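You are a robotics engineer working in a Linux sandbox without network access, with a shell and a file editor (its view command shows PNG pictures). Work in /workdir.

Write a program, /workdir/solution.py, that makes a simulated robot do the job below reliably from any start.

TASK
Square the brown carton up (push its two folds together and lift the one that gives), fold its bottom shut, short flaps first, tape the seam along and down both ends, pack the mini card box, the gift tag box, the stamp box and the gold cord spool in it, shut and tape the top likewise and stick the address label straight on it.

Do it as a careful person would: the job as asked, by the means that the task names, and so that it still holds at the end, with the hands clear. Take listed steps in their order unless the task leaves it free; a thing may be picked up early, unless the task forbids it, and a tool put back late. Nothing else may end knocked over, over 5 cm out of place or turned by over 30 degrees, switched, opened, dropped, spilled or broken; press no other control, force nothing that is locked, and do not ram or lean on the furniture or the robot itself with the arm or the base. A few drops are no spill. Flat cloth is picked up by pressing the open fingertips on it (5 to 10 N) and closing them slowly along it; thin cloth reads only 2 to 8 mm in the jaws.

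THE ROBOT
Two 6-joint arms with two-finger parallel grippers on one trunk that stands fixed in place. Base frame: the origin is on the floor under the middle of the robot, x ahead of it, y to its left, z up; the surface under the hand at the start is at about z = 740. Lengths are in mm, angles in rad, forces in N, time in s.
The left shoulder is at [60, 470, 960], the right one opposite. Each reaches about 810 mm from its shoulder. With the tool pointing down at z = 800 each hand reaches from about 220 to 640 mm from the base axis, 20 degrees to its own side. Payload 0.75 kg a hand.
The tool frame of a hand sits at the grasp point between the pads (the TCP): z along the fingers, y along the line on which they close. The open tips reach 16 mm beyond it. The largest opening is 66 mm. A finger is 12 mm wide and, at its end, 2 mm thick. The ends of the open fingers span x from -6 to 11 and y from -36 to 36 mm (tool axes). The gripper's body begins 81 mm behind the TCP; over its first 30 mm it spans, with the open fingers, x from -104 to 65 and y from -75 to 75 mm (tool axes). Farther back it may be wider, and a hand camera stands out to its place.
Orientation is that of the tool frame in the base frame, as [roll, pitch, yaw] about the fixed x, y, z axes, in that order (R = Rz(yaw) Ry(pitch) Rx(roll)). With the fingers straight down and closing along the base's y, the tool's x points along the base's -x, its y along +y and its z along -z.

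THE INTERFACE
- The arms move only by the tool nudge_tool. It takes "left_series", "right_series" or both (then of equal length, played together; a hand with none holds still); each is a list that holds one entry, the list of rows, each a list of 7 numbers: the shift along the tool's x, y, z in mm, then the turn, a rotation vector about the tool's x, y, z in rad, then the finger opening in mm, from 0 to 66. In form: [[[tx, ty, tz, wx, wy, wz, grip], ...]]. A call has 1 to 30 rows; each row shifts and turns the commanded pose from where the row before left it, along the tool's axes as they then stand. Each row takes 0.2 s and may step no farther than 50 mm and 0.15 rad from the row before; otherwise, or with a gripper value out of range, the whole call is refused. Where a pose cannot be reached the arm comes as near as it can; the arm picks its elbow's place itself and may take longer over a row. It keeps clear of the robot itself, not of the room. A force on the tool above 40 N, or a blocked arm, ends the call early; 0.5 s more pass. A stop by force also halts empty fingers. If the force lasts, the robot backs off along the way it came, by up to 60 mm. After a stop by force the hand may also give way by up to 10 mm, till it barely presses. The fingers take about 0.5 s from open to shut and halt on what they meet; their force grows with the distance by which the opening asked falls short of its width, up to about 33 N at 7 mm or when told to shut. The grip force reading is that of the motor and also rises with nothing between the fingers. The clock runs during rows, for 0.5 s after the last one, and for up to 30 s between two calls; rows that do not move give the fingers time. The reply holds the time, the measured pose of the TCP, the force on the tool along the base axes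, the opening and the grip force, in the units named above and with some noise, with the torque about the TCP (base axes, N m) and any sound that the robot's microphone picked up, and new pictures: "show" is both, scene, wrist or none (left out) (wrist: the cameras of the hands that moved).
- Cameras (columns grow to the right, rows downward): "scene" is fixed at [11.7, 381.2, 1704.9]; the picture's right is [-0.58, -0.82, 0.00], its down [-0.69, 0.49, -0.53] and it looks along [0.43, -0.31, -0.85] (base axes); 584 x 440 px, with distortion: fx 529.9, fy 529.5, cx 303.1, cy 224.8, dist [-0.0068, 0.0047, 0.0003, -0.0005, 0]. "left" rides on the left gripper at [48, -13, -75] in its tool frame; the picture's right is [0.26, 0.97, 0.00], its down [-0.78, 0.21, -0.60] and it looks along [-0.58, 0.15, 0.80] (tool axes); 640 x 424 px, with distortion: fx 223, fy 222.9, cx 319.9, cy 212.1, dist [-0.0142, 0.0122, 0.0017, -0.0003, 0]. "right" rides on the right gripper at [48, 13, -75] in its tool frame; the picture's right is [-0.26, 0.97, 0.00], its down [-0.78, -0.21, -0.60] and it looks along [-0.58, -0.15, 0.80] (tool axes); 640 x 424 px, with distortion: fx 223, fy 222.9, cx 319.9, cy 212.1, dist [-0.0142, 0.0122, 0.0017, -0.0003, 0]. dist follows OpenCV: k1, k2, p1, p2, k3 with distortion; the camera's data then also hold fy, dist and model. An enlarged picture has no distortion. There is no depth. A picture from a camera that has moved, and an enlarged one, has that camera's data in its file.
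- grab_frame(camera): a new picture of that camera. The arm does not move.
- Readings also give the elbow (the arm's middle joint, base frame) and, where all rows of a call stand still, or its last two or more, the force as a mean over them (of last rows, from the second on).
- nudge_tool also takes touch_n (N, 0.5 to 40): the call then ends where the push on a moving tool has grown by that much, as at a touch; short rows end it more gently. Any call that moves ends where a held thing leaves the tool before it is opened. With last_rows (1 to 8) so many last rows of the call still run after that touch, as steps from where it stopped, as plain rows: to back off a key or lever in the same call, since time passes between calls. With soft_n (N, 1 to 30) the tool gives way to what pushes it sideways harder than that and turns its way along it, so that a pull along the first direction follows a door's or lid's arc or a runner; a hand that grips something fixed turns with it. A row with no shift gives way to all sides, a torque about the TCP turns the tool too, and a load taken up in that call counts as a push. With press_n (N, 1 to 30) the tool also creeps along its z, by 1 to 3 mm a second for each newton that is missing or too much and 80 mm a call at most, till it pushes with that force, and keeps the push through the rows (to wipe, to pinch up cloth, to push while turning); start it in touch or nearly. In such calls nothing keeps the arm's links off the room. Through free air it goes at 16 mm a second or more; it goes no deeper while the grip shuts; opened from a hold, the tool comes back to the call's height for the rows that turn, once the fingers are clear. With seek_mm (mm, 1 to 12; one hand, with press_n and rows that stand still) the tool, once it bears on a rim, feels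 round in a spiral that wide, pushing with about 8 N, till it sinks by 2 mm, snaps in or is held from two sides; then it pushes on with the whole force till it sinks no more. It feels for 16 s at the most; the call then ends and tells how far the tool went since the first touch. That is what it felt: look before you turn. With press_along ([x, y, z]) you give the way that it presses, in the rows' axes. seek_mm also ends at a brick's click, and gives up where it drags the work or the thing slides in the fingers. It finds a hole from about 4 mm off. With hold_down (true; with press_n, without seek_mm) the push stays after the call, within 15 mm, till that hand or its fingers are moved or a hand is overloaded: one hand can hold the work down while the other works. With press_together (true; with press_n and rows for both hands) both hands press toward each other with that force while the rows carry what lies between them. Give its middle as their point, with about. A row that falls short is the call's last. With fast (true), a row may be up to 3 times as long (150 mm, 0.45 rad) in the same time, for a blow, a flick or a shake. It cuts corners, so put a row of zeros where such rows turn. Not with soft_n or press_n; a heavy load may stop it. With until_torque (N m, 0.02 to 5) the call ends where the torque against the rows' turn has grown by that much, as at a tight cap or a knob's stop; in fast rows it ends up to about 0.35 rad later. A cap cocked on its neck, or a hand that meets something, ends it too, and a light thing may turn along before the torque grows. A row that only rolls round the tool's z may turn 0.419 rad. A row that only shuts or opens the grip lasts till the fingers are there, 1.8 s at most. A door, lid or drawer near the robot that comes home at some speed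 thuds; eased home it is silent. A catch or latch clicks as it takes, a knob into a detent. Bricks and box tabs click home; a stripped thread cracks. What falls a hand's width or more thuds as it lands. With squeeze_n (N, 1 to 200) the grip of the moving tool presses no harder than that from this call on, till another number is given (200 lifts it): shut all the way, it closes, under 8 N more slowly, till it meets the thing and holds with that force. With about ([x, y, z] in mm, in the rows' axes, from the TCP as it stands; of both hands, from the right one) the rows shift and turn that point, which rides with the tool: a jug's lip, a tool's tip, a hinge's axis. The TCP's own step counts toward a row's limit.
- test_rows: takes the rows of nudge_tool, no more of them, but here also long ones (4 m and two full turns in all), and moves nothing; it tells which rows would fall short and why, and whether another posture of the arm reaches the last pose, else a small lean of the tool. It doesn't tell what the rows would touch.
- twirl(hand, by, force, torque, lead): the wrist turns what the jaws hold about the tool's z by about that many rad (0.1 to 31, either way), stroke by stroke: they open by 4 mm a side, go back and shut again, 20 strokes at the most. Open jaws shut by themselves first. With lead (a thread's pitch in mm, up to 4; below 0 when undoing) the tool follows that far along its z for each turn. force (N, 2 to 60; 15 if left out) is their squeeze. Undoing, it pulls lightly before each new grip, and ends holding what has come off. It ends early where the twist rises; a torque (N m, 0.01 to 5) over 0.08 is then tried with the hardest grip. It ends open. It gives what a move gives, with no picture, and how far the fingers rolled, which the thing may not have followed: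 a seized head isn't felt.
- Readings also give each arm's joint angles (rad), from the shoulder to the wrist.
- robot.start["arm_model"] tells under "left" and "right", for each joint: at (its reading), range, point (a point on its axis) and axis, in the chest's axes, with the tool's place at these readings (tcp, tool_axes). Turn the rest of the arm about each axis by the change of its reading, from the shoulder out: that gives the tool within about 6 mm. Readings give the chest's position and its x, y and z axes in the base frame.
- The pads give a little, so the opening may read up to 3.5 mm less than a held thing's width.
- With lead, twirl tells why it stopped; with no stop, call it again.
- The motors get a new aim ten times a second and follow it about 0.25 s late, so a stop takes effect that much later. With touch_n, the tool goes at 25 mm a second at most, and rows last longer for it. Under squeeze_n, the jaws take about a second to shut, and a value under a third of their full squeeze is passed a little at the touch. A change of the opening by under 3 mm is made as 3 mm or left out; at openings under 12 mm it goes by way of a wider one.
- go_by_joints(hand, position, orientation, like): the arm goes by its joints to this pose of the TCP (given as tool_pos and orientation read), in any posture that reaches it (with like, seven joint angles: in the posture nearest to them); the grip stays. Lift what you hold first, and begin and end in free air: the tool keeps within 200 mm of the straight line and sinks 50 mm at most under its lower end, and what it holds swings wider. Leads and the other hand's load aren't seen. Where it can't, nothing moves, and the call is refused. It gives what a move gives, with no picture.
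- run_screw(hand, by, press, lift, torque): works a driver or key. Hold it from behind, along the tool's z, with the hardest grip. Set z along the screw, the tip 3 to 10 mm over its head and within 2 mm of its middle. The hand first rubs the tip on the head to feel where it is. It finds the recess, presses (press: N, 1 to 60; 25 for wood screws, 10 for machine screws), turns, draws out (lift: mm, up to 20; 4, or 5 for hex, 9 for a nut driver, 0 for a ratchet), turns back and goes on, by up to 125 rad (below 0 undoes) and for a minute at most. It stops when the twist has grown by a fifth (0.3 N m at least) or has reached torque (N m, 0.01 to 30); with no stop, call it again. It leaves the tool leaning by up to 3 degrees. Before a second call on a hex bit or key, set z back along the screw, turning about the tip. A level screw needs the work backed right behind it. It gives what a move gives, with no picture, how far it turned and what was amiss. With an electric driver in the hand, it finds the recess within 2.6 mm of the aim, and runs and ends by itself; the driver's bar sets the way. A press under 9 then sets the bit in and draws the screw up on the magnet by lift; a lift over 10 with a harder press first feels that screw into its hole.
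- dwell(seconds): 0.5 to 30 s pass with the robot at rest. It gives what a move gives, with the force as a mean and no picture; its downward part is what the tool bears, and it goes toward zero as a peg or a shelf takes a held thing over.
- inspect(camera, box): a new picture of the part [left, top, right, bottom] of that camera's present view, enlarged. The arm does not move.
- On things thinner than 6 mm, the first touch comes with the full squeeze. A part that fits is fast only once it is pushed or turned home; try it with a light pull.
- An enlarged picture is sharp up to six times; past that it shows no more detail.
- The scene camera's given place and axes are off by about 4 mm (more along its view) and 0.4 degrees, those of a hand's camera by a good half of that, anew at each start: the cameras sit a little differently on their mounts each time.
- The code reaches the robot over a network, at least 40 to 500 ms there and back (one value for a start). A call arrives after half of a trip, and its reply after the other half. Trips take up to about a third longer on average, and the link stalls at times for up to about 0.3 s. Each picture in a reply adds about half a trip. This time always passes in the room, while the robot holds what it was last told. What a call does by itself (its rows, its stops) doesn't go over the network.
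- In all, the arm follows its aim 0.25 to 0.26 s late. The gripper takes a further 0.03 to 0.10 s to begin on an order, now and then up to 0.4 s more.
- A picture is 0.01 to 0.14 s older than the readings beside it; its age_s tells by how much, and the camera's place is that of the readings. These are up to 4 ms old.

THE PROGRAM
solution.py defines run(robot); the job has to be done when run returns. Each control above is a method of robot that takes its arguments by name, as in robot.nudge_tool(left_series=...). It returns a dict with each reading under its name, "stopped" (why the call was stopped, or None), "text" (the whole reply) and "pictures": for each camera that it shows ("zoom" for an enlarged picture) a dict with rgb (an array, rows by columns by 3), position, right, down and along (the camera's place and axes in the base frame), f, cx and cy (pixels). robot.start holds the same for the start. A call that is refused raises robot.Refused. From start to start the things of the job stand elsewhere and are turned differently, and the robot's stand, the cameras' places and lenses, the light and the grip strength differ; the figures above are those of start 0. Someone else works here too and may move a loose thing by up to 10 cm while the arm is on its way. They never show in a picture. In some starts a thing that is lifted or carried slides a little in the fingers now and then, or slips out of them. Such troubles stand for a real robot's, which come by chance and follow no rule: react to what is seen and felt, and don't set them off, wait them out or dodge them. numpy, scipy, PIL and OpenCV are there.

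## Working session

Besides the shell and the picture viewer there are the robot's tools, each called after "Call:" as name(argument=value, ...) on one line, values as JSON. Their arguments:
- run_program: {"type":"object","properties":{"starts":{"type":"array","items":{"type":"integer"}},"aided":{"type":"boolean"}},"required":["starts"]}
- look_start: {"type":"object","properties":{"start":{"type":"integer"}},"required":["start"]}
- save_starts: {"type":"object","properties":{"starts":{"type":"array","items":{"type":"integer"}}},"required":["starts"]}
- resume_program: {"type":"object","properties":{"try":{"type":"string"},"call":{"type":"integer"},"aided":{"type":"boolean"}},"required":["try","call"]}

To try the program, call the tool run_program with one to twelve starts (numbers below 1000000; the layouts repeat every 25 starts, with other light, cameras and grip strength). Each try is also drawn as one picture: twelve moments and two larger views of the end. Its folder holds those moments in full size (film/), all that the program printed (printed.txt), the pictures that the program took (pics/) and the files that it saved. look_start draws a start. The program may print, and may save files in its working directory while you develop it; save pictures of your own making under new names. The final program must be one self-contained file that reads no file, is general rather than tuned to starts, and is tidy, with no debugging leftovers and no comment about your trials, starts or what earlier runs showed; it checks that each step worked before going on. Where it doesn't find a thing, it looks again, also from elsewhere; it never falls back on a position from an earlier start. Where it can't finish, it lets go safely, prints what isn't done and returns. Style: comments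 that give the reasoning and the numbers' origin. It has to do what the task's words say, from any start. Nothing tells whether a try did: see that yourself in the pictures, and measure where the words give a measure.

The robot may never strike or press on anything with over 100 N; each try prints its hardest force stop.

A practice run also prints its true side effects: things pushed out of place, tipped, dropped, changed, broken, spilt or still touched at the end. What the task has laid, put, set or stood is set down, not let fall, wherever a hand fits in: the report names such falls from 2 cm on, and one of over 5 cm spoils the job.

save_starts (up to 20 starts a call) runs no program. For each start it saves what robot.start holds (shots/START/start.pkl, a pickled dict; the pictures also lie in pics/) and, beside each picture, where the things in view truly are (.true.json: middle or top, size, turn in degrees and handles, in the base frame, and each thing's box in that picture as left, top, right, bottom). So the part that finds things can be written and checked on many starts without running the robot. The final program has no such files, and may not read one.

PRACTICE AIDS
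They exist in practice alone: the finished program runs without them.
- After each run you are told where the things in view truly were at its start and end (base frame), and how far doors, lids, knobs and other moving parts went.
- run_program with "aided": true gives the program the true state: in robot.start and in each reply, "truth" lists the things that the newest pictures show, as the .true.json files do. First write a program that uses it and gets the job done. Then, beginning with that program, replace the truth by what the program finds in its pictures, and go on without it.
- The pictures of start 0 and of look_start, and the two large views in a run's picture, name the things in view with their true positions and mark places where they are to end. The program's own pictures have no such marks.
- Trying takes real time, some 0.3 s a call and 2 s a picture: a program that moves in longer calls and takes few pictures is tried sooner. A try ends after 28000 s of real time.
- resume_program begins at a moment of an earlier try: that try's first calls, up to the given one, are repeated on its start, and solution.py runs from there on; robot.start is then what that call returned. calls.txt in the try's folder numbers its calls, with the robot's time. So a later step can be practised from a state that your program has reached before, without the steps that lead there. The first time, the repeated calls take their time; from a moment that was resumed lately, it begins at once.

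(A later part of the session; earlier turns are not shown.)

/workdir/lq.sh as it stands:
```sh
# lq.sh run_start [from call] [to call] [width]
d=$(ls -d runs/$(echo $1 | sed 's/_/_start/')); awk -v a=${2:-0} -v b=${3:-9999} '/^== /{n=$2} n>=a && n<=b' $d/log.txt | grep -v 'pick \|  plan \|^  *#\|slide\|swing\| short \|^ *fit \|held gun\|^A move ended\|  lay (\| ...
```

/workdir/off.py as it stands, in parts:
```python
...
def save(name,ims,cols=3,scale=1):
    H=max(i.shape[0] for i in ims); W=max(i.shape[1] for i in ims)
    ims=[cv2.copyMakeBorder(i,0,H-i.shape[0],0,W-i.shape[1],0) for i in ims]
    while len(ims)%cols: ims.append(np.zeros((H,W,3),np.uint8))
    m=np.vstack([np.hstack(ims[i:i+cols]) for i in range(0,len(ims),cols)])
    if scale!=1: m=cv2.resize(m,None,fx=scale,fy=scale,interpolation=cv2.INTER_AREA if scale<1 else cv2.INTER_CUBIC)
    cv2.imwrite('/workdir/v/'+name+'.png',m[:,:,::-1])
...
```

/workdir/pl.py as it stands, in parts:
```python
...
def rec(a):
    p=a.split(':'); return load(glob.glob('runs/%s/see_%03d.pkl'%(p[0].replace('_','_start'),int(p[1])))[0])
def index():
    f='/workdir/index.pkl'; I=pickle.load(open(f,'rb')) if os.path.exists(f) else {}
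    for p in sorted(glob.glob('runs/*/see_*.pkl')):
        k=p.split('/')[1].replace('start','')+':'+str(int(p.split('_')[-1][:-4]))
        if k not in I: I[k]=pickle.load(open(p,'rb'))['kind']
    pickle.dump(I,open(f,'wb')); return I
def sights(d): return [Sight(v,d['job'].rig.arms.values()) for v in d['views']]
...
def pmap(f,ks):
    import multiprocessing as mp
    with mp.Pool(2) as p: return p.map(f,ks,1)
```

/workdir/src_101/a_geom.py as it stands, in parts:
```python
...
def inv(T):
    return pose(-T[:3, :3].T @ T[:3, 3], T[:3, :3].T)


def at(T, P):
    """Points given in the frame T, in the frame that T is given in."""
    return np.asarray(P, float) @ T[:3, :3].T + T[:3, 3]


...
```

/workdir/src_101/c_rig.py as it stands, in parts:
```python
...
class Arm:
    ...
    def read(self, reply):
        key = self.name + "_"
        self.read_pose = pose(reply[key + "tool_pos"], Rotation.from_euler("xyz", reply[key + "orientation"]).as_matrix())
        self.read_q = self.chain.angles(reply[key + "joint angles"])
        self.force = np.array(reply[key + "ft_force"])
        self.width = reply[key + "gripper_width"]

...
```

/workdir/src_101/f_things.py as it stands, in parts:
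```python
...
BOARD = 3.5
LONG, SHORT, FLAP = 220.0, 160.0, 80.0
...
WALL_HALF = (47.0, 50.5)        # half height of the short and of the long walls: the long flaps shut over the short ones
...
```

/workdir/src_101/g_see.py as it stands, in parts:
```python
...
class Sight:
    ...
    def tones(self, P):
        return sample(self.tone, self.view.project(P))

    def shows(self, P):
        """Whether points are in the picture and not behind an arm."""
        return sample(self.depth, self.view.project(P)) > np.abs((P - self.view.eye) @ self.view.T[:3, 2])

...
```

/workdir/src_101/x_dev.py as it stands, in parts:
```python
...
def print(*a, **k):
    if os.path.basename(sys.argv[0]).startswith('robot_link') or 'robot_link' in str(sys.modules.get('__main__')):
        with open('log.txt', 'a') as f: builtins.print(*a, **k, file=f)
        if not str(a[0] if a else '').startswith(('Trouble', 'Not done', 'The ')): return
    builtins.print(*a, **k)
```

Call:
run_program(starts=[200,209,211,212,213,214], aided=true)

```text
start 200: the program ran to its end; ended at 1297 s after 768 calls; force stops 0; side effects: none; picture: runs/102_start200/film.png
truly, at the start (base frame, mm): brown carton middle [409.0, 135.0, 742.0], turned -104.0 degrees; mini card box middle [572.0, 436.0, 761.0], turned -71.0 degrees; brown carton inside top [365.0, 146.0, 823.0], turned -104.0 degrees; gift tag box middle [487.0, 406.0, 758.0], turned -76.0 degrees; stamp box middle [389.0, 427.0, 759.0], turned -69.0 degrees; gold cord spool middle [416.0, 336.0, 761.0], turned 107.0 degrees; address label middle [396.0, -424.0, 815.0], turned -85.0 degrees; brown carton back bottom flap middle [280.0, 3.0, 751.0], turned to 0.0 degrees (shut 90.0, open 0.0); brown carton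 right bottom flap middle [276.0, -27.0, 745.0], turned to -0.0 degrees (shut 90.0, open 0.0); brown carton back wall middle [369.0, -19.0, 751.0], turned to 178.0 degrees (shut 90.0, open 0.0); brown carton right wall middle [361.0, -49.0, 745.0], turned to 2.0 degrees (shut 90.0, open 0.0); brown carton front bottom flap middle [320.0, 158.0, 742.0], turned to 0.0 degrees (shut 90.0, open 0.0); brown carton back top flap middle [457.0, -42.0, 751.0], turned to 0.0 degrees (shut 90.0, open 0.0); brown carton right top flap middle [446.0, -71.0, 745.0], turned to -0.0 degrees (shut 90.0, open 0.0); brown carton left bottom flap middle [331.0, 186.0, 748.0], turned to 0.0 degrees (shut 90.0, open 0.0); brown carton left wall middle [416.0, 164.0, 748.0], turned to 2.0 degrees (shut 90.0, open 0.0)
truly, at the end (base frame, mm): brown carton middle [396.0, -121.0, 871.0], turned -23.0 degrees; mini card box middle [572.0, 436.0, 761.0], turned -71.0 degrees; brown carton inside top [428.0, -46.0, 916.0], turned -23.0 degrees; gift tag box middle [487.0, 406.0, 758.0], turned -76.0 degrees; stamp box middle [389.0, 427.0, 759.0], turned -69.0 degrees; gold cord spool middle [416.0, 336.0, 761.0], turned 107.0 degrees; address label middle [396.0, -424.0, 815.0], turned -85.0 degrees; brown carton front bottom flap middle [412.0, -83.0, 922.0], turned to 90.3 degrees (shut 90.0, open 0.0); brown carton left bottom flap middle [365.0, -20.0, 916.0], turned to 93.8 degrees (shut 90.0, open 0.0); brown carton back bottom flap middle [450.0, -10.0, 922.0], turned to 90.3 degrees (shut 90.0, open 0.0); brown carton left wall middle [328.0, -3.0, 871.0], turned to 87.6 degrees (shut 90.0, open 0.0); brown carton back wall middle [466.0, 27.0, 871.0], turned to 92.4 degrees (shut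 90.0, open 0.0); brown carton right bottom flap middle [497.0, -73.0, 917.0], turned to 92.3 degrees (shut 90.0, open 0.0); brown carton right wall middle [534.0, -91.0, 871.0], turned to 87.6 degrees (shut 90.0, open 0.0); brown carton front top flap middle [396.0, -120.0, 780.0], turned to 1.1 degrees (shut 90.0, open 0.0); brown carton left top flap middle [328.0, -3.0, 784.0], turned to 0.0 degrees (shut 90.0, open 0.0)
truly, parts that move: brown carton back bottom flap turns from 90 (shut) to 0 (open) degrees: 0 at the start, -41.8 to 90.4 on the way, 90.3 at the end; brown carton right bottom flap turns from 90 (shut) to 0 (open) degrees: -0 at the start, -0.1 to 154.4 on the way, 92.3 at the end; brown carton back wall turns from 90 (shut) to 0 (open) degrees: 178 at the start, 45.4 to 178 on the way, 92.4 at the end; brown carton right wall turns from 90 (shut) to 0 (open) degrees: 2 at the start, 2 to 134.6 on the way, 87.6 at the end; brown carton front bottom flap turns from 90 (shut) to 0 (open) degrees: 0 at the start, -47.8 to 90.5 on the way, 90.3 at the end; brown carton back top flap turns from 90 (shut) to 0 (open) degrees: 0 at the start, -4.1 to 2.5 on the way, 2 at the end; brown carton right top flap turns from 90 (shut) to 0 (open) degrees: -0 at the start, -0 to -0 on the way, -0 at the end; brown carton left bottom flap turns from 90 (shut) to 0 (open) degrees: 0 at the start, 0 to 157.1 on the way, 93.8 at the end
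Trouble: the tape does not cover the seam and both ends.
Trouble: the tape does not cover the seam and both ends.
Trouble: the tape does not cover the seam and both ends.
Trouble: the tape does not cover the seam and both ends.
Trouble: the tape does not cover the seam and both ends.
Not done: fold and tape the bottom, pack the mini card box, pack the gift tag box, pack the stamp box, pack the gold cord spool, shut and tape the top, stick the label on.

start 209: the program ran to its end; ended at 1517 s after 771 calls; force stops 0; side effects: none; picture: runs/102_start209/film.png
truly, at the start (base frame, mm): brown carton middle [444.0, 69.0, 742.0], turned -78.0 degrees; mini card box middle [534.0, 369.0, 761.0], turned -85.0 degrees; brown carton inside top [400.0, 60.0, 823.0], turned -78.0 degrees; gift tag box middle [445.0, 358.0, 758.0], turned -90.0 degrees; stamp box middle [354.0, 401.0, 759.0], turned -83.0 degrees; gold cord spool middle [360.0, 306.0, 761.0], turned 93.0 degrees; address label middle [401.0, -443.0, 815.0], turned -98.0 degrees; brown carton back bottom flap middle [387.0, -106.0, 751.0], turned to 0.0 degrees (shut 90.0, open 0.0); brown carton front bottom flap middle [354.0, 51.0, 742.0], turned to 0.0 degrees (shut 90.0, open 0.0); brown carton left bottom flap middle [352.0, 81.0, 748.0], turned to 0.0 degrees (shut 90.0, open 0.0); brown carton back wall middle [476.0, -87.0, 751.0], turned to 178.0 degrees (shut 90.0, open 0.0); brown carton left wall middle [438.0, 99.0, 748.0], turned to 2.0 degrees (shut 90.0, open 0.0); goods tray middle [445.0, 363.0, 745.0], turned -87.0 degrees; brown carton back top flap middle [566.0, -69.0, 751.0], turned to 0.0 degrees (shut 90.0, open 0.0); brown carton front top flap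 middle [533.0, 88.0, 742.0], turned to 0.0 degrees (shut 90.0, open 0.0); brown carton left top flap middle [523.0, 117.0, 748.0], turned to 0.0 degrees (shut 90.0, open 0.0)
truly, at the end (base frame, mm): brown carton middle [393.0, -128.0, 871.0], turned -23.0 degrees; mini card box middle [534.0, 369.0, 761.0], turned -85.0 degrees; brown carton inside top [425.0, -53.0, 916.0], turned -23.0 degrees; gift tag box middle [445.0, 358.0, 758.0], turned -90.0 degrees; stamp box middle [354.0, 401.0, 759.0], turned -83.0 degrees; gold cord spool middle [360.0, 306.0, 761.0], turned 93.0 degrees; address label middle [401.0, -443.0, 815.0], turned -98.0 degrees; brown carton front bottom flap middle [409.0, -91.0, 922.0], turned to 90.3 degrees (shut 90.0, open 0.0); brown carton left bottom flap middle [362.0, -28.0, 918.0], turned to 90.5 degrees (shut 90.0, open 0.0); brown carton back bottom flap middle [447.0, -18.0, 922.0], turned to 90.3 degrees (shut 90.0, open 0.0); brown carton left wall middle [325.0, -10.0, 871.0], turned to 87.6 degrees (shut 90.0, open 0.0); brown carton back wall middle [463.0, 20.0, 871.0], turned to 92.4 degrees (shut 90.0, open 0.0); brown carton right bottom flap middle [494.0, -81.0, 917.0], turned to 92.4 degrees (shut 90.0, open 0.0); brown carton right wall middle [531.0, -98.0, 871.0], turned to 87.6 degrees (shut 90.0, open 0.0); brown carton front top flap middle [393.0, -127.0, 780.0], turned to 1.3 degrees (shut 90.0, open 0.0); brown carton left top flap middle [325.0, -10.0, 784.0], turned to 0.0 degrees (shut 90.0, open 0.0)
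truly, parts that move: brown carton back bottom flap turns from 90 (shut) to 0 (open) degrees: 0 at the start, -40.6 to 90.4 on the way, 90.3 at the end; brown carton front bottom flap turns from 90 (shut) to 0 (open) degrees: 0 at the start, -48.9 to 90.4 on the way, 90.3 at the end; brown carton left bottom flap turns from 90 (shut) to 0 (open) degrees: 0 at the start, 0 to 151.2 on the way, 90.5 at the end; brown carton back wall turns from 90 (shut) to 0 (open) degrees: 178 at the start, 45 to 178 on the way, 92.4 at the end; brown carton left wall turns from 90 (shut) to 0 (open) degrees: 2 at the start, 2 to 135 on the way, 87.6 at the end; brown carton back top flap turns from 90 (shut) to 0 (open) degrees: 0 at the start, -4.5 to 2.7 on the way, 1.4 at the end; brown carton front top flap turns from 90 (shut) to 0 (open) degrees: 0 at the start, -1.5 to 6.8 on the way, 1.3 at the end; brown carton left top flap turns from 90 (shut) to 0 (open) degrees: 0 at the start, 0 to 0 on the way, 0 at the end
Trouble: the tape does not cover the seam and both ends.
Trouble: the tape does not cover the seam and both ends.
Trouble: the tape does not cover the seam and both ends.
Trouble: the tape does not cover the seam and both ends.
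Trouble: the tape does not cover the seam and both ends.
Not done: fold and tape the bottom, pack the mini card box, pack the gift tag box, pack the stamp box, pack the gold cord spool, shut and tape the top, stick the label on.

start 211: the program ran to its end; ended at 1355 s after 723 calls; force stops 0; side effects: none; picture: runs/102_start211/film.png
truly, at the start (base frame, mm): brown carton middle [485.0, 12.0, 742.0], turned -89.0 degrees; mini card box middle [604.0, 281.0, 761.0], turned -86.0 degrees; brown carton inside top [441.0, 11.0, 823.0], turned -89.0 degrees; gift tag box middle [514.0, 273.0, 758.0], turned -91.0 degrees; stamp box middle [425.0, 319.0, 759.0], turned -84.0 degrees; gold cord spool middle [428.0, 224.0, 761.0], turned 92.0 degrees; address label middle [422.0, -536.0, 815.0], turned -72.0 degrees; brown carton left bottom flap middle [397.0, 40.0, 748.0], turned to 0.0 degrees (shut 90.0, open 0.0); brown carton back bottom flap middle [397.0, -150.0, 751.0], turned to 0.0 degrees (shut 90.0, open 0.0); brown carton front bottom flap middle [394.0, 10.0, 742.0], turned to 0.0 degrees (shut 90.0, open 0.0); brown carton left wall middle [485.0, 42.0, 748.0], turned to 2.0 degrees (shut 90.0, open 0.0); goods tray middle [514.0, 278.0, 745.0], turned -88.0 degrees; brown carton back wall middle [488.0, -148.0, 751.0], turned to 178.0 degrees (shut 90.0, open 0.0); brown carton left top flap middle [572.0, 43.0, 748.0], turned to 0.0 degrees (shut 90.0, open 0.0); brown carton front top flap middle [577.0, 13.0, 742.0], turned to 0.0 degrees (shut 90.0, open 0.0); red tape gun middle [482.0, -321.0, 769.0], turned 0.0 degrees
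truly, at the end (base frame, mm): brown carton middle [463.0, 51.0, 792.0], turned -37.0 degrees; address label middle [392.0, -44.0, 845.0], turned -127.0 degrees; brown carton left top flap middle [360.0, 27.0, 839.0], turned to 89.9 degrees (shut 90.0, open 0.0); brown carton back top flap middle [395.0, -51.0, 843.0], turned to 90.2 degrees (shut 90.0, open 0.0); brown carton front top flap middle [439.0, 18.0, 843.0], turned to 90.2 degrees (shut 90.0, open 0.0); brown carton left wall middle [327.0, 50.0, 792.0], turned to 87.6 degrees (shut 90.0, open 0.0); brown carton back wall middle [370.0, -84.0, 792.0], turned to 92.4 degrees (shut 90.0, open 0.0); brown carton right top flap middle [473.0, -60.0, 837.0], turned to 93.3 degrees (shut 90.0, open 0.0); brown carton right wall middle [506.0, -83.0, 792.0], turned to 87.6 degrees (shut 90.0, open 0.0); red tape gun middle [496.0, -331.0, 769.0], turned -1.0 degrees; goods tray middle [514.0, 278.0, 745.0], turned -88.0 degrees; label feeder middle [447.0, -528.0, 777.0], turned -72.0 degrees
truly, parts that move: brown carton left bottom flap turns from 90 (shut) to 0 (open) degrees: 0 at the start, 0 to 151.3 on the way, 89.7 at the end; brown carton back bottom flap turns from 90 (shut) to 0 (open) degrees: 0 at the start, -45.5 to 90.4 on the way, 90 at the end; brown carton front bottom flap turns from 90 (shut) to 0 (open) degrees: 0 at the start, -49.5 to 90.4 on the way, 90 at the end; brown carton left wall turns from 90 (shut) to 0 (open) degrees: 2 at the start, 2 to 135 on the way, 87.6 at the end; brown carton back wall turns from 90 (shut) to 0 (open) degrees: 178 at the start, 45 to 178 on the way, 92.4 at the end; brown carton left top flap turns from 90 (shut) to 0 (open) degrees: 0 at the start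, 0 to 109.8 on the way, 89.9 at the end; brown carton front top flap turns from 90 (shut) to 0 (open) degrees: 0 at the start, -40.8 to 90.4 on the way, 90.2 at the end; brown carton back top flap turns from 90 (shut) to 0 (open) degrees: 0 at the start, -48.6 to 90.4 on the way, 90.2 at the end
The carton is packed, taped and labelled; the label is 0 degrees off the seam.

start 212: the program ran to its end; ended at 1330 s after 720 calls; force stops 0; side effects: none; picture: runs/102_start212/film.png
truly, at the start (base frame, mm): brown carton middle [423.0, 40.0, 742.0], turned -105.0 degrees; mini card box middle [572.0, 298.0, 761.0], turned -81.0 degrees; brown carton inside top [380.0, 51.0, 823.0], turned -105.0 degrees; gift tag box middle [483.0, 282.0, 758.0], turned -86.0 degrees; stamp box middle [390.0, 319.0, 759.0], turned -79.0 degrees; gold cord spool middle [402.0, 224.0, 761.0], turned 97.0 degrees; address label middle [377.0, -493.0, 815.0], turned -98.0 degrees; brown carton back bottom flap middle [293.0, -91.0, 751.0], turned to 0.0 degrees (shut 90.0, open 0.0); brown carton back wall middle [381.0, -115.0, 751.0], turned to 178.0 degrees (shut 90.0, open 0.0); brown carton back top flap middle [469.0, -138.0, 751.0], turned to 0.0 degrees (shut 90.0, open 0.0); brown carton front bottom flap middle [335.0, 64.0, 742.0], turned to 0.0 degrees (shut 90.0, open 0.0); brown carton left bottom flap middle [346.0, 92.0, 748.0], turned to 0.0 degrees (shut 90.0, open 0.0); brown carton left wall middle [431.0, 69.0, 748.0], turned to 2.0 degrees (shut 90.0, open 0.0); goods tray middle [483.0, 287.0, 745.0], turned -83.0 degrees; brown carton front top flap middle [511.0, 16.0, 742.0], turned to 0.0 degrees (shut 90.0, open 0.0); brown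 carton left top flap middle [515.0, 46.0, 748.0], turned to 0.0 degrees (shut 90.0, open 0.0)
truly, at the end (base frame, mm): brown carton middle [457.0, 52.0, 792.0], turned -36.0 degrees; address label middle [390.0, -46.0, 845.0], turned 55.0 degrees; brown carton left top flap middle [355.0, 27.0, 839.0], turned to 90.0 degrees (shut 90.0, open 0.0); brown carton back top flap middle [391.0, -51.0, 843.0], turned to 90.2 degrees (shut 90.0, open 0.0); brown carton front top flap middle [433.0, 19.0, 843.0], turned to 90.2 degrees (shut 90.0, open 0.0); brown carton right top flap middle [469.0, -59.0, 837.0], turned to 92.8 degrees (shut 90.0, open 0.0); brown carton back wall middle [367.0, -84.0, 792.0], turned to 92.3 degrees (shut 90.0, open 0.0); brown carton left wall middle [321.0, 49.0, 792.0], turned to 87.7 degrees (shut 90.0, open 0.0); brown carton right wall middle [503.0, -82.0, 792.0], turned to 87.7 degrees (shut 90.0, open 0.0); red tape gun middle [453.0, -342.0, 769.0], turned -7.0 degrees; brown carton left bottom flap middle [355.0, 27.0, 745.0], turned to 89.7 degrees (shut 90.0, open 0.0); goods tray middle [483.0, 287.0, 745.0], turned -83.0 degrees; brown carton front bottom flap middle [433.0, 19.0, 742.0], turned to 90.0 degrees (shut 90.0, open 0.0); label feeder middle [403.0, -497.0, 777.0], turned -98.0 degrees
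truly, parts that move: brown carton back bottom flap turns from 90 (shut) to 0 (open) degrees: 0 at the start, -43.6 to 90.4 on the way, 90 at the end; brown carton back wall turns from 90 (shut) to 0 (open) degrees: 178 at the start, 45 to 178 on the way, 92.3 at the end; brown carton back top flap turns from 90 (shut) to 0 (open) degrees: 0 at the start, -48.3 to 90.4 on the way, 90.2 at the end; brown carton front bottom flap turns from 90 (shut) to 0 (open) degrees: 0 at the start, -48.9 to 90.3 on the way, 90 at the end; brown carton left bottom flap turns from 90 (shut) to 0 (open) degrees: 0 at the start, 0 to 151.7 on the way, 89.7 at the end; brown carton left wall turns from 90 (shut) to 0 (open) degrees: 2 at the start, 2 to 135 on the way, 87.7 at the end; brown carton front top flap turns from 90 (shut) to 0 (open) degrees: 0 at the start, -41.6 to 90.4 on the way, 90.2 at the end; brown carton left top flap turns from 90 (shut) to 0 (open) degrees: 0 at the start, 0 to 109.6 on the way, 90 at the end
The carton is packed, taped and labelled; the label is 1 degrees off the seam.

start 213: the program ran to its end; ended at 1269 s after 759 calls; force stops 0; side effects: none; picture: runs/102_start213/film.png
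truly, at the start (base frame, mm): brown carton middle [424.0, 158.0, 742.0], turned -76.0 degrees; mini card box middle [540.0, 424.0, 761.0], turned -101.0 degrees; brown carton inside top [380.0, 147.0, 823.0], turned -76.0 degrees; gift tag box middle [451.0, 439.0, 758.0], turned -106.0 degrees; stamp box middle [376.0, 504.0, 759.0], turned -99.0 degrees; gold cord spool middle [355.0, 412.0, 761.0], turned 77.0 degrees; address label middle [403.0, -336.0, 815.0], turned -91.0 degrees; brown carton back bottom flap middle [374.0, -19.0, 751.0], turned to 0.0 degrees (shut 90.0, open 0.0); brown carton front bottom flap middle [335.0, 136.0, 742.0], turned to 0.0 degrees (shut 90.0, open 0.0); brown carton left bottom flap middle [331.0, 166.0, 748.0], turned to 0.0 degrees (shut 90.0, open 0.0); brown carton back wall middle [463.0, 3.0, 751.0], turned to 178.0 degrees (shut 90.0, open 0.0); brown carton left wall middle [416.0, 187.0, 748.0], turned to 2.0 degrees (shut 90.0, open 0.0); goods tray middle [452.0, 443.0, 745.0], turned -103.0 degrees; brown carton back top flap middle [551.0, 25.0, 751.0], turned to 0.0 degrees (shut 90.0, open 0.0); red tape gun middle [464.0, -173.0, 769.0], turned -5.0 degrees; brown carton front top flap middle [512.0, 180.0, 742.0], turned to 0.0 degrees (shut 90.0, open 0.0)
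truly, at the end (base frame, mm): brown carton middle [383.0, -50.0, 871.0], turned -32.0 degrees; mini card box middle [540.0, 424.0, 761.0], turned -101.0 degrees; brown carton inside top [426.0, 19.0, 916.0], turned -32.0 degrees; gift tag box middle [451.0, 439.0, 758.0], turned -106.0 degrees; stamp box middle [376.0, 504.0, 759.0], turned -99.0 degrees; gold cord spool middle [355.0, 412.0, 761.0], turned 77.0 degrees; address label middle [403.0, -336.0, 815.0], turned -91.0 degrees; brown carton left bottom flap middle [367.0, 54.0, 918.0], turned to 90.4 degrees (shut 90.0, open 0.0); brown carton front bottom flap middle [404.0, -16.0, 922.0], turned to 90.2 degrees (shut 90.0, open 0.0); brown carton back bottom flap middle [453.0, 50.0, 922.0], turned to 90.3 degrees (shut 90.0, open 0.0); brown carton left wall middle [334.0, 77.0, 871.0], turned to 87.6 degrees (shut 90.0, open 0.0); brown carton right bottom flap middle [490.0, -19.0, 917.0], turned to 91.3 degrees (shut 90.0, open 0.0); brown carton back wall middle [475.0, 85.0, 871.0], turned to 92.4 degrees (shut 90.0, open 0.0); brown carton right wall middle [523.0, -42.0, 871.0], turned to 87.6 degrees (shut 90.0, open 0.0); brown carton left top flap middle [334.0, 77.0, 784.0], turned to -0.0 degrees (shut 90.0, open 0.0); brown carton front top flap middle [383.0, -50.0, 780.0], turned to 1.5 degrees (shut 90.0, open 0.0)
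truly, parts that move: brown carton back bottom flap turns from 90 (shut) to 0 (open) degrees: 0 at the start, -46.6 to 90.4 on the way, 90.3 at the end; brown carton front bottom flap turns from 90 (shut) to 0 (open) degrees: 0 at the start, -48.3 to 90.4 on the way, 90.2 at the end; brown carton left bottom flap turns from 90 (shut) to 0 (open) degrees: 0 at the start, 0 to 151.9 on the way, 90.4 at the end; brown carton back wall turns from 90 (shut) to 0 (open) degrees: 178 at the start, 45 to 178 on the way, 92.4 at the end; brown carton left wall turns from 90 (shut) to 0 (open) degrees: 2 at the start, 2 to 135 on the way, 87.6 at the end; brown carton back top flap turns from 90 (shut) to 0 (open) degrees: 0 at the start, -2.6 to 2.7 on the way, 0.3 at the end; brown carton front top flap turns from 90 (shut) to 0 (open) degrees: 0 at the start, -2.1 to 4.3 on the way, 1.5 at the end; brown carton left top flap turns from 90 (shut) to 0 (open) degrees: 0 at the start, 0 to 0 on the way, -0 at the end
Trouble: the tape does not cover the seam and both ends.
Trouble: the tape does not cover the seam and both ends.
Trouble: the tape does not cover the seam and both ends.
Trouble: the tape does not cover the seam and both ends.
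Trouble: the tape does not cover the seam and both ends.
Not done: fold and tape the bottom, pack the mini card box, pack the gift tag box, pack the stamp box, pack the gold cord spool, shut and tape the top, stick the label on.

start 214: the program ran to its end; ended at 1318 s after 740 calls; force stops 0; side effects: none; picture: runs/102_start214/film.png
truly, at the start (base frame, mm): brown carton middle [469.0, -40.0, 742.0], turned -74.0 degrees; mini card box middle [567.0, 236.0, 761.0], turned -94.0 degrees; brown carton inside top [426.0, -53.0, 823.0], turned -74.0 degrees; gift tag box middle [477.0, 240.0, 758.0], turned -99.0 degrees; stamp box middle [394.0, 296.0, 759.0], turned -92.0 degrees; gold cord spool middle [384.0, 202.0, 761.0], turned 84.0 degrees; address label middle [371.0, -535.0, 815.0], turned -91.0 degrees; goods tray middle [477.0, 245.0, 745.0], turned -96.0 degrees; brown carton left wall middle [460.0, -12.0, 748.0], turned to 2.0 degrees (shut 90.0, open 0.0); brown carton left bottom flap middle [376.0, -36.0, 748.0], turned to 0.0 degrees (shut 90.0, open 0.0); brown carton left top flap middle [544.0, 13.0, 748.0], turned to 0.0 degrees (shut 90.0, open 0.0); brown carton front bottom flap middle [381.0, -66.0, 742.0], turned to 0.0 degrees (shut 90.0, open 0.0); brown carton front top flap middle [556.0, -15.0, 742.0], turned to 0.0 degrees (shut 90.0, open 0.0); brown carton back bottom flap middle [426.0, -220.0, 751.0], turned to 0.0 degrees (shut 90.0, open 0.0); brown carton back wall middle [514.0, -194.0, 751.0], turned to 178.0 degrees (shut 90.0, open 0.0)
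truly, at the end (base frame, mm): brown carton middle [385.0, -116.0, 871.0], turned -26.0 degrees; mini card box middle [567.0, 236.0, 761.0], turned -94.0 degrees; brown carton inside top [421.0, -42.0, 916.0], turned -26.0 degrees; gift tag box middle [477.0, 240.0, 758.0], turned -99.0 degrees; stamp box middle [394.0, 296.0, 759.0], turned -92.0 degrees; gold cord spool middle [384.0, 202.0, 761.0], turned 84.0 degrees; address label middle [371.0, -535.0, 815.0], turned -91.0 degrees; brown carton front bottom flap middle [403.0, -79.0, 922.0], turned to 90.3 degrees (shut 90.0, open 0.0); brown carton left bottom flap middle [359.0, -14.0, 918.0], turned to 90.5 degrees (shut 90.0, open 0.0); brown carton back bottom flap middle [445.0, -8.0, 922.0], turned to 90.3 degrees (shut 90.0, open 0.0); brown carton left wall middle [323.0, 6.0, 871.0], turned to 87.6 degrees (shut 90.0, open 0.0); brown carton right bottom flap middle [488.0, -73.0, 917.0], turned to 91.8 degrees (shut 90.0, open 0.0); brown carton back wall middle [462.0, 29.0, 871.0], turned to 92.4 degrees (shut 90.0, open 0.0); brown carton right wall middle [524.0, -93.0, 871.0], turned to 87.6 degrees (shut 90.0, open 0.0); brown carton front top flap middle [385.0, -115.0, 780.0], turned to 1.2 degrees (shut 90.0, open 0.0); brown carton left top flap middle [323.0, 6.0, 784.0], turned to 0.0 degrees (shut 90.0, open 0.0)
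truly, parts that move: brown carton left wall turns from 90 (shut) to 0 (open) degrees: 2 at the start, 2 to 135 on the way, 87.6 at the end; brown carton left bottom flap turns from 90 (shut) to 0 (open) degrees: 0 at the start, 0 to 151.7 on the way, 90.5 at the end; brown carton left top flap turns from 90 (shut) to 0 (open) degrees: 0 at the start, 0 to 0 on the way, 0 at the end; brown carton front bottom flap turns from 90 (shut) to 0 (open) degrees: 0 at the start, -49.1 to 90.3 on the way, 90.3 at the end; brown carton front top flap turns from 90 (shut) to 0 (open) degrees: 0 at the start, -1.7 to 5.6 on the way, 1.2 at the end; brown carton back bottom flap turns from 90 (shut) to 0 (open) degrees: 0 at the start, -40.4 to 90.4 on the way, 90.3 at the end; brown carton back wall turns from 90 (shut) to 0 (open) degrees: 178 at the start, 45 to 178 on the way, 92.4 at the end; brown carton back top flap turns from 90 (shut) to 0 (open) degrees: 0 at the start, -3.1 to 1.9 on the way, 1.2 at the end
Trouble: the tape does not cover the seam and both ends.
Trouble: the tape did not run off in one piece.
Trouble: the tape does not cover the seam and both ends.
Trouble: the tape does not cover the seam and both ends.
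Trouble: the tape does not cover the seam and both ends.
Not done: fold and tape the bottom, pack the mini card box, pack the gift tag box, pack the stamp box, pack the gold cord spool, shut and tape the top, stick the label on.
```

```bash
cd /workdir && for s in 200 209 211 212 213 214; do echo == $s; grep -h "^tape \| tape [a-zT.-]" runs/102_start$s/*.txt | grep -v Trouble | cut -c1-150 | head -9; done; cat q5.py; sed -n 293,312p src/g_see.py
```

```text
== 200
   pick take up the tape gun right 3.34 (-10,3,60,-15)
   unmoved tape gun 0.89 [ 2.  2. -1.] 0.14
   pick take up the tape gun right 3.28 (-10,3,60,-15)
     tape left 8 9 8 8 8 9 9 8 9 8 8 7 7 7 6 9 8 8 - - -
     tape right - - - 5 5 5 5 5 5 5 6 6 6 6 6 - - - 2 2 3
     tape scene 6 6 6 6 6 6 6 6 6 7 7 7 7 7 - - - - - - -
   tape TTTTTTTTTTTTTTTTTT...
   pick take up the tape gun right 3.34 (-10,3,60,-15)
   unmoved tape gun 0.88 [ 3.  2. -0.] 0.15
== 209
   pick take up the tape gun right 3.10 (0,11,45,-15)
   unmoved tape gun 0.86 [ 2. -0.  0.] 0.23
   pick take up the tape gun right 3.01 (0,10,45,-15)
     tape left 8 8 8 8 8 8 8 8 8 9 8 8 8 7 6 9 8 8 - - -
     tape right - - - - - 5 5 5 6 6 6 6 6 6 7 - - - 2 2 3
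     tape scene 8 7 7 8 7 7 7 7 7 7 7 7 7 7 7 8 8 8 - - -
   tape TTTTTTTTTTTTTTTTTT...
   pick take up the tape gun right 3.09 (0,11,45,-15)
   unmoved tape gun 0.86 [ 1. -1.  0.] 0.27
== 211
   pick take up the tape gun right 3.08 (0,11,45,-15)
   unmoved tape gun 0.88 [ 1. -1. -1.] 0.22
   pick take up the tape gun right 3.02 (0,11,45,-15)
     tape left 8 8 8 8 9 8 8 8 8 8 8 8 8 7 5 9 9 9 - - -
     tape right - - - - - 5 5 6 6 6 6 6 6 6 7 - - - 4 4 4
     tape scene - - 8 8 8 - - - - - - - - - - - - - - - -
   tape TTTTTTTTTTTTTTTTTTTTT
   pick take up the tape gun right 3.12 (0,11,45,-15)
   unmoved tape gun 0.86 [ 1. -2. -1.] 0.27
== 212
   pick take up the tape gun right 2.73 (0,9,45,-15)
   unmoved tape gun 0.85 [ 3. -0.  0.] 0.18
   pick take up the tape gun right 2.66 (0,9,45,-15)
     tape left 9 8 8 8 8 9 8 8 8 8 8 8 7 7 6 9 8 8 - - -
     tape right - - - - 5 5 6 6 6 6 6 6 6 7 7 - - - 3 4 4
     tape scene 9 8 8 8 8 8 8 8 8 8 8 7 7 7 - 10 9 9 - - -
   tape TTTTTTTTTTTTTTTTTT.TT
   pick take up the tape gun right 2.73 (0,9,45,-15)
   unmoved tape gun 0.86 [ 2. -1.  0.] 0.22
== 213
   pick take up the tape gun right 3.46 (-10,4,60,-15)
   unmoved tape gun 0.90 [ 1. -1. -0.] 0.22
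   pick take up the tape gun right 3.38 (-10,4,60,-15)
     tape left 9 9 8 9 8 8 9 8 8 8 8 8 7 7 6 9 8 8 - - -
     tape right 7 5 5 5 5 5 5 5 5 5 6 6 6 6 7 - - - 4 3 3
     tape scene - - - - - - - - - - - - - - - - - - - - -
   tape TTTTTTTTTTTTTTTTTTT..
   pick take up the tape gun right 3.48 (-10,4,60,-15)
   unmoved tape gun 0.87 [ 2. -1. -0.] 0.13
== 214
   pick take up the tape gun right 2.84 (0,8,45,-15)
   unmoved tape gun 0.86 [ 3.  0. -1.] 0.21
   pick take up the tape gun right 3.17 (0,9,60,-15)
     tape left 8 8 8 8 9 9 8 8 8 8 8 8 8 7 6 8 8 7 - - -
     tape right - - - - 6 6 6 6 6 6 6 6 7 7 7 - - - 3 3 3
     tape scene 7 7 7 7 7 7 7 7 8 7 7 7 7 7 7 - - - - - -
   tape TTTTTTTTTTTTTTTTTTT..
   pick take up the tape gun right 3.55 (0,11,60,-15)
   unmoved tape gun 0.84 [ 4. -1. -1.] 0.25
exec(open('/workdir/pl.py').read())
ims=[]
for a in sys.argv[1:]:
    d=rec(a.strip("+")); j=d['job']; t=true_carton(j.carton,d['truth'])[0] if d['truth'] else j.carton
    if t.T[2,2]<-.7: t=t.upended()
    j.carton=t; S=j.seam_frame()
    for sg in (1,) if a.endswith("+") else (-1,):
        W=S@pose([sg*114,0,0],axes(sg*X,y=Z))
        v=max(d['views'],key=lambda v:unit(v.eye-W[:3,3])@W[:3,2])
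        ims.append(rect(v,W,(-60,60),(-100,20),0.4))
save("a",ims,5,0.8)
def tape_gaps(sights, carton, others):
    """At how many of 21 places, along the seam of end 0 and down both walls, the tape is seen to be missing.

    In light and in shade, log(red / blue) is higher by 0.6 or more on the tape than on the board beside it.
    """
    top, end = WALL_HALF[1] + BOARD + 1, LONG / 2 + BOARD + 1
    places = np.array([(x, 0, top) for x in np.linspace(-104, 104, 15)] + [(x, 0, top - down) for x in (-end, end) for down in (10, 18, 26)])
    across = np.where(places[:, 2:] == top, [-11, 11, -42, 42], [-4, 4, -42, 42])     # two spots on the tape, two beside it
    P = at(carton.T, (places[:, None] + across[..., None] * Y).reshape(-1, 3))
    seen, taped = np.zeros((2, len(places)), bool)
    for sight in sights:
        toward = at(inv(carton.T), sight.view.eye) - places
        facing = np.where(places[:, 2] == top, toward[:, 2], toward[:, 0] * np.sign(places[:, 0])) > 0.25 * np.linalg.norm(toward, axis=1)
        shown = facing & (sight.shows(P) & unhidden(P, sight.view.eye, others)).reshape(-1, 4).all(1)
        yellow = (sight.tones(P) @ [1, 0, -1]).reshape(-1, 4)
        seen |= shown
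        NOTE("  tape", sight.view.name, *np.where(shown, np.round(10 * (yellow[:, :2].min(1) - yellow[:, 2:].mean(1))).astype(int).astype(str), "-"))
        taped |= shown & (yellow[:, :2].min(1) - yellow[:, 2:].mean(1) > 0.33)
    NOTE("tape", "".join("-.T"[int(a) + int(b)] for a, b in zip(seen, taped)))
    return (seen & ~taped).sum()
```

```bash
cd /workdir && ls runs/102_start200 | head -80 | tr '\n' ' '; cat pl.py; grep -n "class Sight" -A48 src/*.py | cut -d- -f3- | cut -c1-150
```

```text
calls.txt ck_000.pkl ck_061.pkl ck_100.pkl ck_116.pkl ck_148.pkl ck_170.pkl ck_192.pkl ck_232.pkl ck_341.pkl ck_445.pkl ck_550.pkl ck_655.pkl ck_759.pkl film film.png log.txt pics printed.txt see_034.pkl see_039.pkl see_044.pkl see_048.pkl see_052.pkl see_056.pkl see_061.pkl see_065.pkl see_074.pkl see_079.pkl see_094.pkl see_100.pkl see_105.pkl see_116.pkl see_120.pkl see_130.pkl see_135.pkl see_148.pkl see_152.pkl see_170.pkl see_174.pkl see_192.pkl see_196.pkl see_207.pkl see_211.pkl see_223.pkl see_232.pkl see_236.pkl see_240.pkl see_250.pkl see_254.pkl see_268.pkl see_272.pkl see_283.pkl see_295.pkl see_307.pkl see_332.pkl see_336.pkl see_341.pkl see_345.pkl see_349.pkl see_359.pkl see_363.pkl see_379.pkl see_383.pkl see_392.pkl see_402.pkl see_412.pkl see_436.pkl see_440.pkl see_445.pkl see_449.pkl see_453.pkl see_462.pkl see_466.pkl see_483.pkl see_487.pkl see_497.pkl see_508.pkl see_518.pkl see_541.pkl exec(open('/workdir/off.py').read())
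import time
cv2.setNumThreads(1)
def rec(a):
    p=a.split(':'); return load(glob.glob('runs/%s/see_%03d.pkl'%(p[0].replace('_','_start'),int(p[1])))[0])
def index():
    f='/workdir/index.pkl'; I=pickle.load(open(f,'rb')) if os.path.exists(f) else {}
    for p in sorted(glob.glob('runs/*/see_*.pkl')):
        k=p.split('/')[1].replace('start','')+':'+str(int(p.split('_')[-1][:-4]))
        if k not in I: I[k]=pickle.load(open(p,'rb'))['kind']
    pickle.dump(I,open(f,'wb')); return I
def sights(d): return [Sight(v,d['job'].rig.arms.values()) for v in d['views']]
def others(d,without=()): return [b for n,bs in d['job'].things.items() if n not in ('table','stand','tray')+tuple(without) for b in bs]
def draw(S,solids,oth=(),truth=None,step=5):
    ims=[]
    for s in S:
        im=s.view.rgb.copy(); im[s.depth<1e3]//=2; im[s.depth<1e3,2]+=60
        for so,c in ((truth,(0,255,0)),(solids,(255,0,255))):
            if so: o=Outline(s,so,so+list(oth),step); dots(im,s.view.project(o.P[s.shows(o.P)]),c,0.9)
        ims.append(im)
    return ims
def pmap(f,ks):
    import multiprocessing as mp
    with mp.Pool(2) as p: return p.map(f,ks,1)
src/g_see.py:36:class Sight:
    """A view made ready for fitting: how far each pixel is from an edge of each direction, and what the arms hide."""

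    def __init__(self, view, arms):
        self.view = view
        self.apart = np.vstack([cv2.distanceTransform(np.uint8(~e), cv2.DIST_L2, cv2.DIST_MASK_PRECISE) for e in find_edges(view.rgb)]) ** 2
        self.depth = np.full(view.rgb.shape[:2], 1e4, np.float32)
        balls = np.vstack([np.c_[at(inv(view.T), middles[0]), radii] for middles, radii, _ in (arm_balls(arm, arm.q, arm.width, False) for arm in arms
        for x, y, z, radius in balls[np.argsort(-balls[:, 2])]:
            if z > radius + 10:
                spot = view.f * np.array([x, y]) / z + view.centre
                cv2.circle(self.depth, tuple(map(int, spot)), int(view.f * (1.15 * radius + 2) / z), z, -1)
        self.depth[:4] = self.depth[-4:] = self.depth[:, :4] = self.depth[:, -4:] = 0
        self.tone = np.log(cv2.GaussianBlur(view.rgb, (0, 0), 1.0).astype(np.float32) + 8)
        self.wood = np.median(np.r_[self.tone[self.coloured(self.tone, "brown"), 1], np.log(130)])

    def coloured(self, tone, colour):
        red, blue = tone[..., 0] - tone[..., 1], tone[..., 2] - tone[..., 1]
        a, b, c, d = COLOURS[colour]
        like = (red > a) & (red < b) & (blue > c) & (blue < d)
        return like & ((tone[..., 1] > self.wood - 0.1) == (colour == "white")) if colour in ("white", "dark") else like

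    def tones(self, P):
        return sample(self.tone, self.view.project(P))

    def shows(self, P):
        """Whether points are in the picture and not behind an arm."""
        return sample(self.depth, self.view.project(P)) > np.abs((P - self.view.eye) @ self.view.T[:3, 2])

    def normals(self, P, along):
        step = self.view.project(P + along) - self.view.project(P)
        angle = np.arctan2(step[:, 0], -step[:, 1])
        return np.c_[np.cos(angle), np.sin(angle)], np.round(angle / np.pi * TURNS) % TURNS

    def misses(self, P, normal, turn):
        """How far (mm) the points are from the nearest edge of their direction: across their own edge, and in all."""
        view = self.view
        uv = np.clip(view.project(P), 2, view.size - 3)
        uv[..., 1] += turn * view.size[1]
        before, behind = sample(self.apart, uv - normal), sample(self.apart, uv + normal)
        scale = np.maximum((P - view.eye) @ view.T[:3, 2], 1) / view.f
        return (before - behind) / 4 * scale, np.sqrt(np.maximum((before + behind) / 2 - 1.5, 0)) * scale


def solid_edges(half, eye, step):
    """Points on the edges of a box, or on the rims and the outline of a cylinder, and their directions."""
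    def spaced(reach):
        count = int(2 * reach / step + 0.5)
        return (np.arange(count) + 0.5) * 2 * reach / max(count, 1) - reach
```

```bash
cd /workdir && cat > r1.py <<'EOF'
exec(open('/workdir/pl.py').read())
I=index()
print([(k,v) for k,v in I.items() if k.startswith('102_200') and 300<int(k.split(':')[1])<350])
ims=[]
for a in ['102_200:336','102_200:341']:
    d=rec(a)
    ims+= [v.rgb for v in d['views']]
save("a",ims,3,0.9)
EOF
python3 r1.py
```

```text
[('102_200:307', 'see_held_gun'), ('102_200:332', 'see_carton'), ('102_200:336', 'seek_carton'), ('102_200:341', 'see_carton'), ('102_200:345', 'locate'), ('102_200:349', 'confirm')]
```

View /workdir/v/a.png

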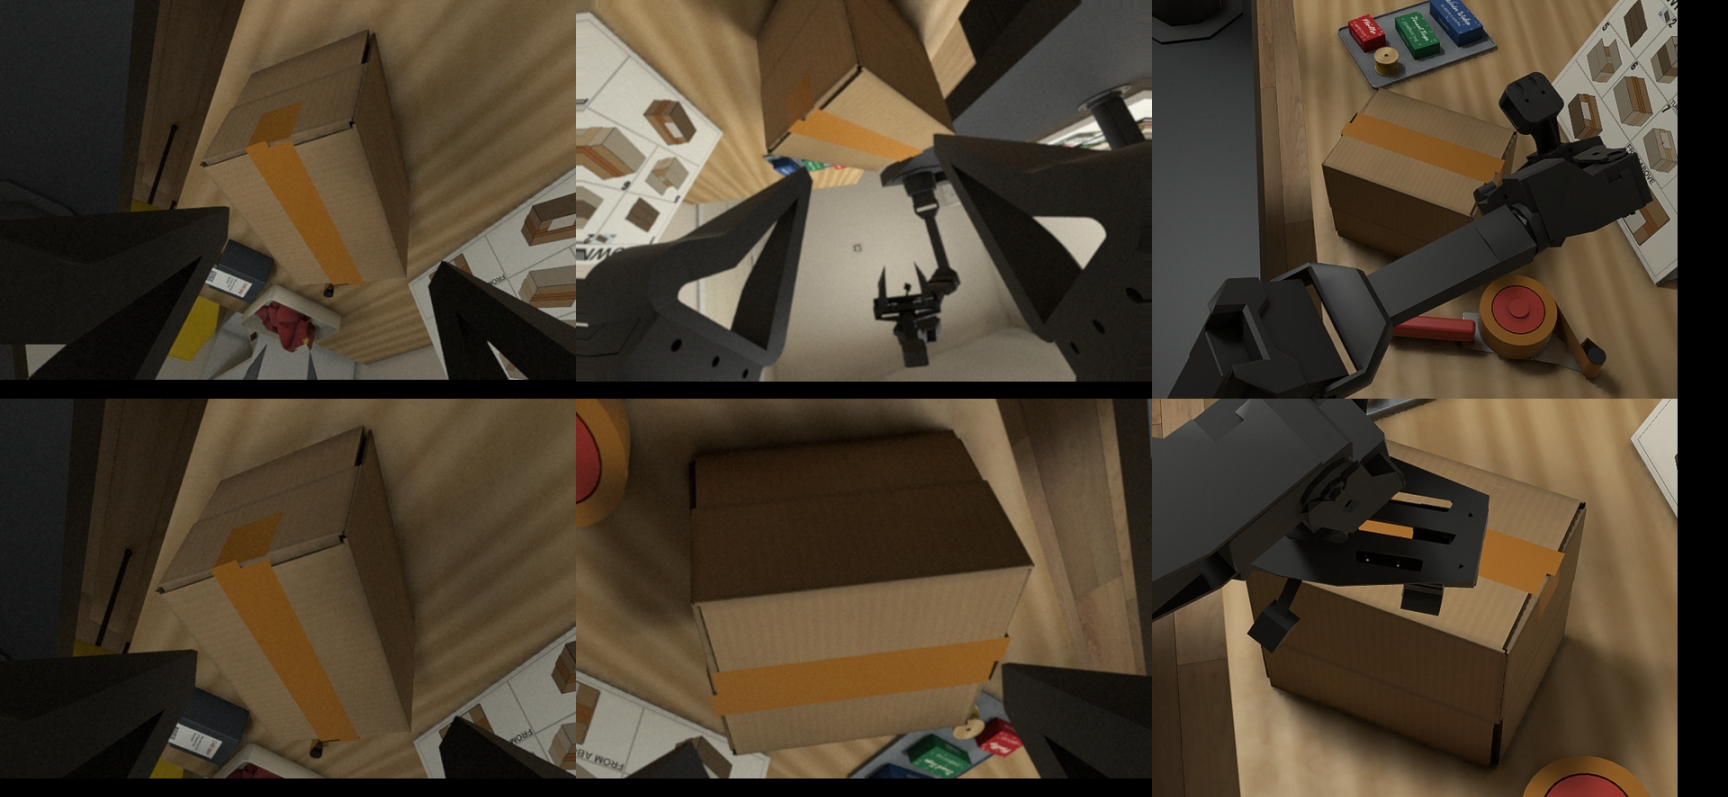

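```bash
cd /workdir && cat > r1.py <<'EOF'
exec(open('/workdir/pl.py').read())
I=index()
import re
ks=[]
for s in (200,209,211,212,213,214):
    last=None
    for l in open(f'runs/102_start{s}/log.txt'):
        pass
for k,v in I.items():
    if k.startswith('102_') and v=='seek_carton': ks.append(k)
print(len(ks))
def f(k):
    d=rec(k); j=d['job']; c=j.carton
    S=sights(d); out=''
    top, end = WALL_HALF[1] + BOARD + 1, LONG / 2 + BOARD + 1
    places=np.array([(end,0,top-down) for down in (10,18,26,34,76,82,88)])
    across=np.array([[-4,4,-42,42]]*len(places))
    P=at(c.T,(places[:,None]+across[...,None]*Y).reshape(-1,3))
    for s in S:
        toward = at(inv(c.T), s.view.eye) - places
        if (toward[:,0]>0.25*np.linalg.norm(toward,axis=1))[0] and s.shows(P)[:12].all():
            t=s.tones(P); y=(t@[1,0,-1]).reshape(-1,4)
            out+='%s %s %s rgb %s'%(k,s.view.name,np.round(y[:,:2].min(1)-y[:,2:].mean(1),2),np.round(np.exp(t[[4,6]])-8).astype(int).tolist())
    return out
for o in pmap(f,ks):
    if o: print(o)
EOF
python3 r1.py; sh lq.sh 102_214 | grep -n -i -B6 -A2 "one piece" | cut -c1-200
```

```text
24
102_200:336 right [ 0.24  0.24  0.29  0.33 -0.01 -0.01  0.  ] rgb [[102, 65, 31], [92, 66, 38]]
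102_200:440 right [ 0.13  0.18  0.27  0.33 -0.01 -0.01 -0.01] rgb [[73, 47, 22], [67, 48, 29]]
102_200:545 right [ 0.08  0.08  0.18  0.22  0.    0.03 -0.02] rgb [[78, 52, 27], [69, 51, 29]]
102_200:650 right [ 0.12  0.12  0.17  0.2  -0.01  0.02 -0.01] rgb [[128, 85, 50], [109, 80, 49]]
102_200:754 right [ 0.07  0.08  0.14  0.17 -0.02  0.03  0.01] rgb [[123, 85, 49], [104, 77, 46]]
102_209:333 right [ 0.24  0.25  0.29  0.35 -0.01 -0.01 -0.01] rgb [[113, 69, 35], [102, 72, 43]]
102_209:437 right [ 0.13  0.14  0.21  0.25 -0.01 -0.01 -0.02] rgb [[79, 49, 26], [71, 50, 29]]
102_209:542 right [ 0.11  0.14  0.17  0.21 -0.02  0.01 -0.01] rgb [[120, 78, 46], [103, 73, 45]]
102_209:650 right [ 0.17  0.11  0.13  0.18 -0.02 -0.01 -0.  ] rgb [[123, 80, 47], [103, 72, 44]]
102_209:757 right [ 0.07  0.07  0.1   0.15 -0.02 -0.02 -0.  ] rgb [[110, 72, 44], [91, 65, 39]]
102_213:330 right [ 0.4   0.33  0.33  0.37  0.   -0.01  0.  ] rgb [[105, 66, 32], [97, 71, 43]]
102_213:432 right [ 0.33  0.31  0.32  0.36 -0.02 -0.01 -0.01] rgb [[112, 72, 35], [99, 72, 43]]
102_213:537 right [ 0.35  0.3   0.3   0.34  0.01 -0.   -0.02] rgb [[106, 68, 33], [96, 70, 43]]
102_213:639 right [ 0.37  0.28  0.31  0.31 -0.01 -0.   -0.  ] rgb [[110, 71, 36], [100, 74, 45]]
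102_213:745 right [ 0.33  0.26  0.29  0.32 -0.02 -0.01 -0.02] rgb [[117, 75, 37], [105, 77, 46]]
102_214:324 right [ 0.38  0.32  0.38  0.38 -0.02  0.02 -0.  ] rgb [[98, 65, 34], [87, 67, 43]]
102_214:521 right [ 0.25  0.27  0.28  0.33 -0.01 -0.01 -0.  ] rgb [[107, 74, 40], [94, 74, 49]]
102_214:624 right [ 0.22  0.23  0.24  0.28 -0.   -0.01  0.02] rgb [[115, 80, 47], [100, 79, 53]]
102_214:726 right [ 0.22  0.21  0.23  0.28 -0.   -0.02  0.01] rgb [[103, 71, 41], [89, 71, 46]]
42- unmoved tape gun 0.84 [ 4. -1. -1.] 0.25
43- roller [363] [148 11 34] w22 err [2 0 -5 4 1 -3]
44- roller [367] [143 0 -12] w22 err [1 0 -4 2 1 -4]
45- 371 rip; 373 rip; roller [377] [109 0 18] w22 err [2 0 -4 3 1 -4]
46- 381 rip; 382 rip, rip; roller [387] [20 -1 20] w22 err [4 0 -3 4 2 -3]
47- 392 rip; 393 rip; roller [397] [-142 -4 -1] w22 err [4 1 2 4 1 2]
48: 402 snap, rip; 404 rip;Trouble: the tape did not run off in one piece.
49- ['seal', 'tape', 'lay']
50- seek 0.69
```

```bash
cd /workdir && python3 q5.py 102_200:336+ 102_200:440+ 102_200:545+ 102_200:650+ 102_200:754+ 102_209:333+ 102_209:437+ 102_209:542+ 102_209:650+ 102_209:757+
```

```text
(no output)
```

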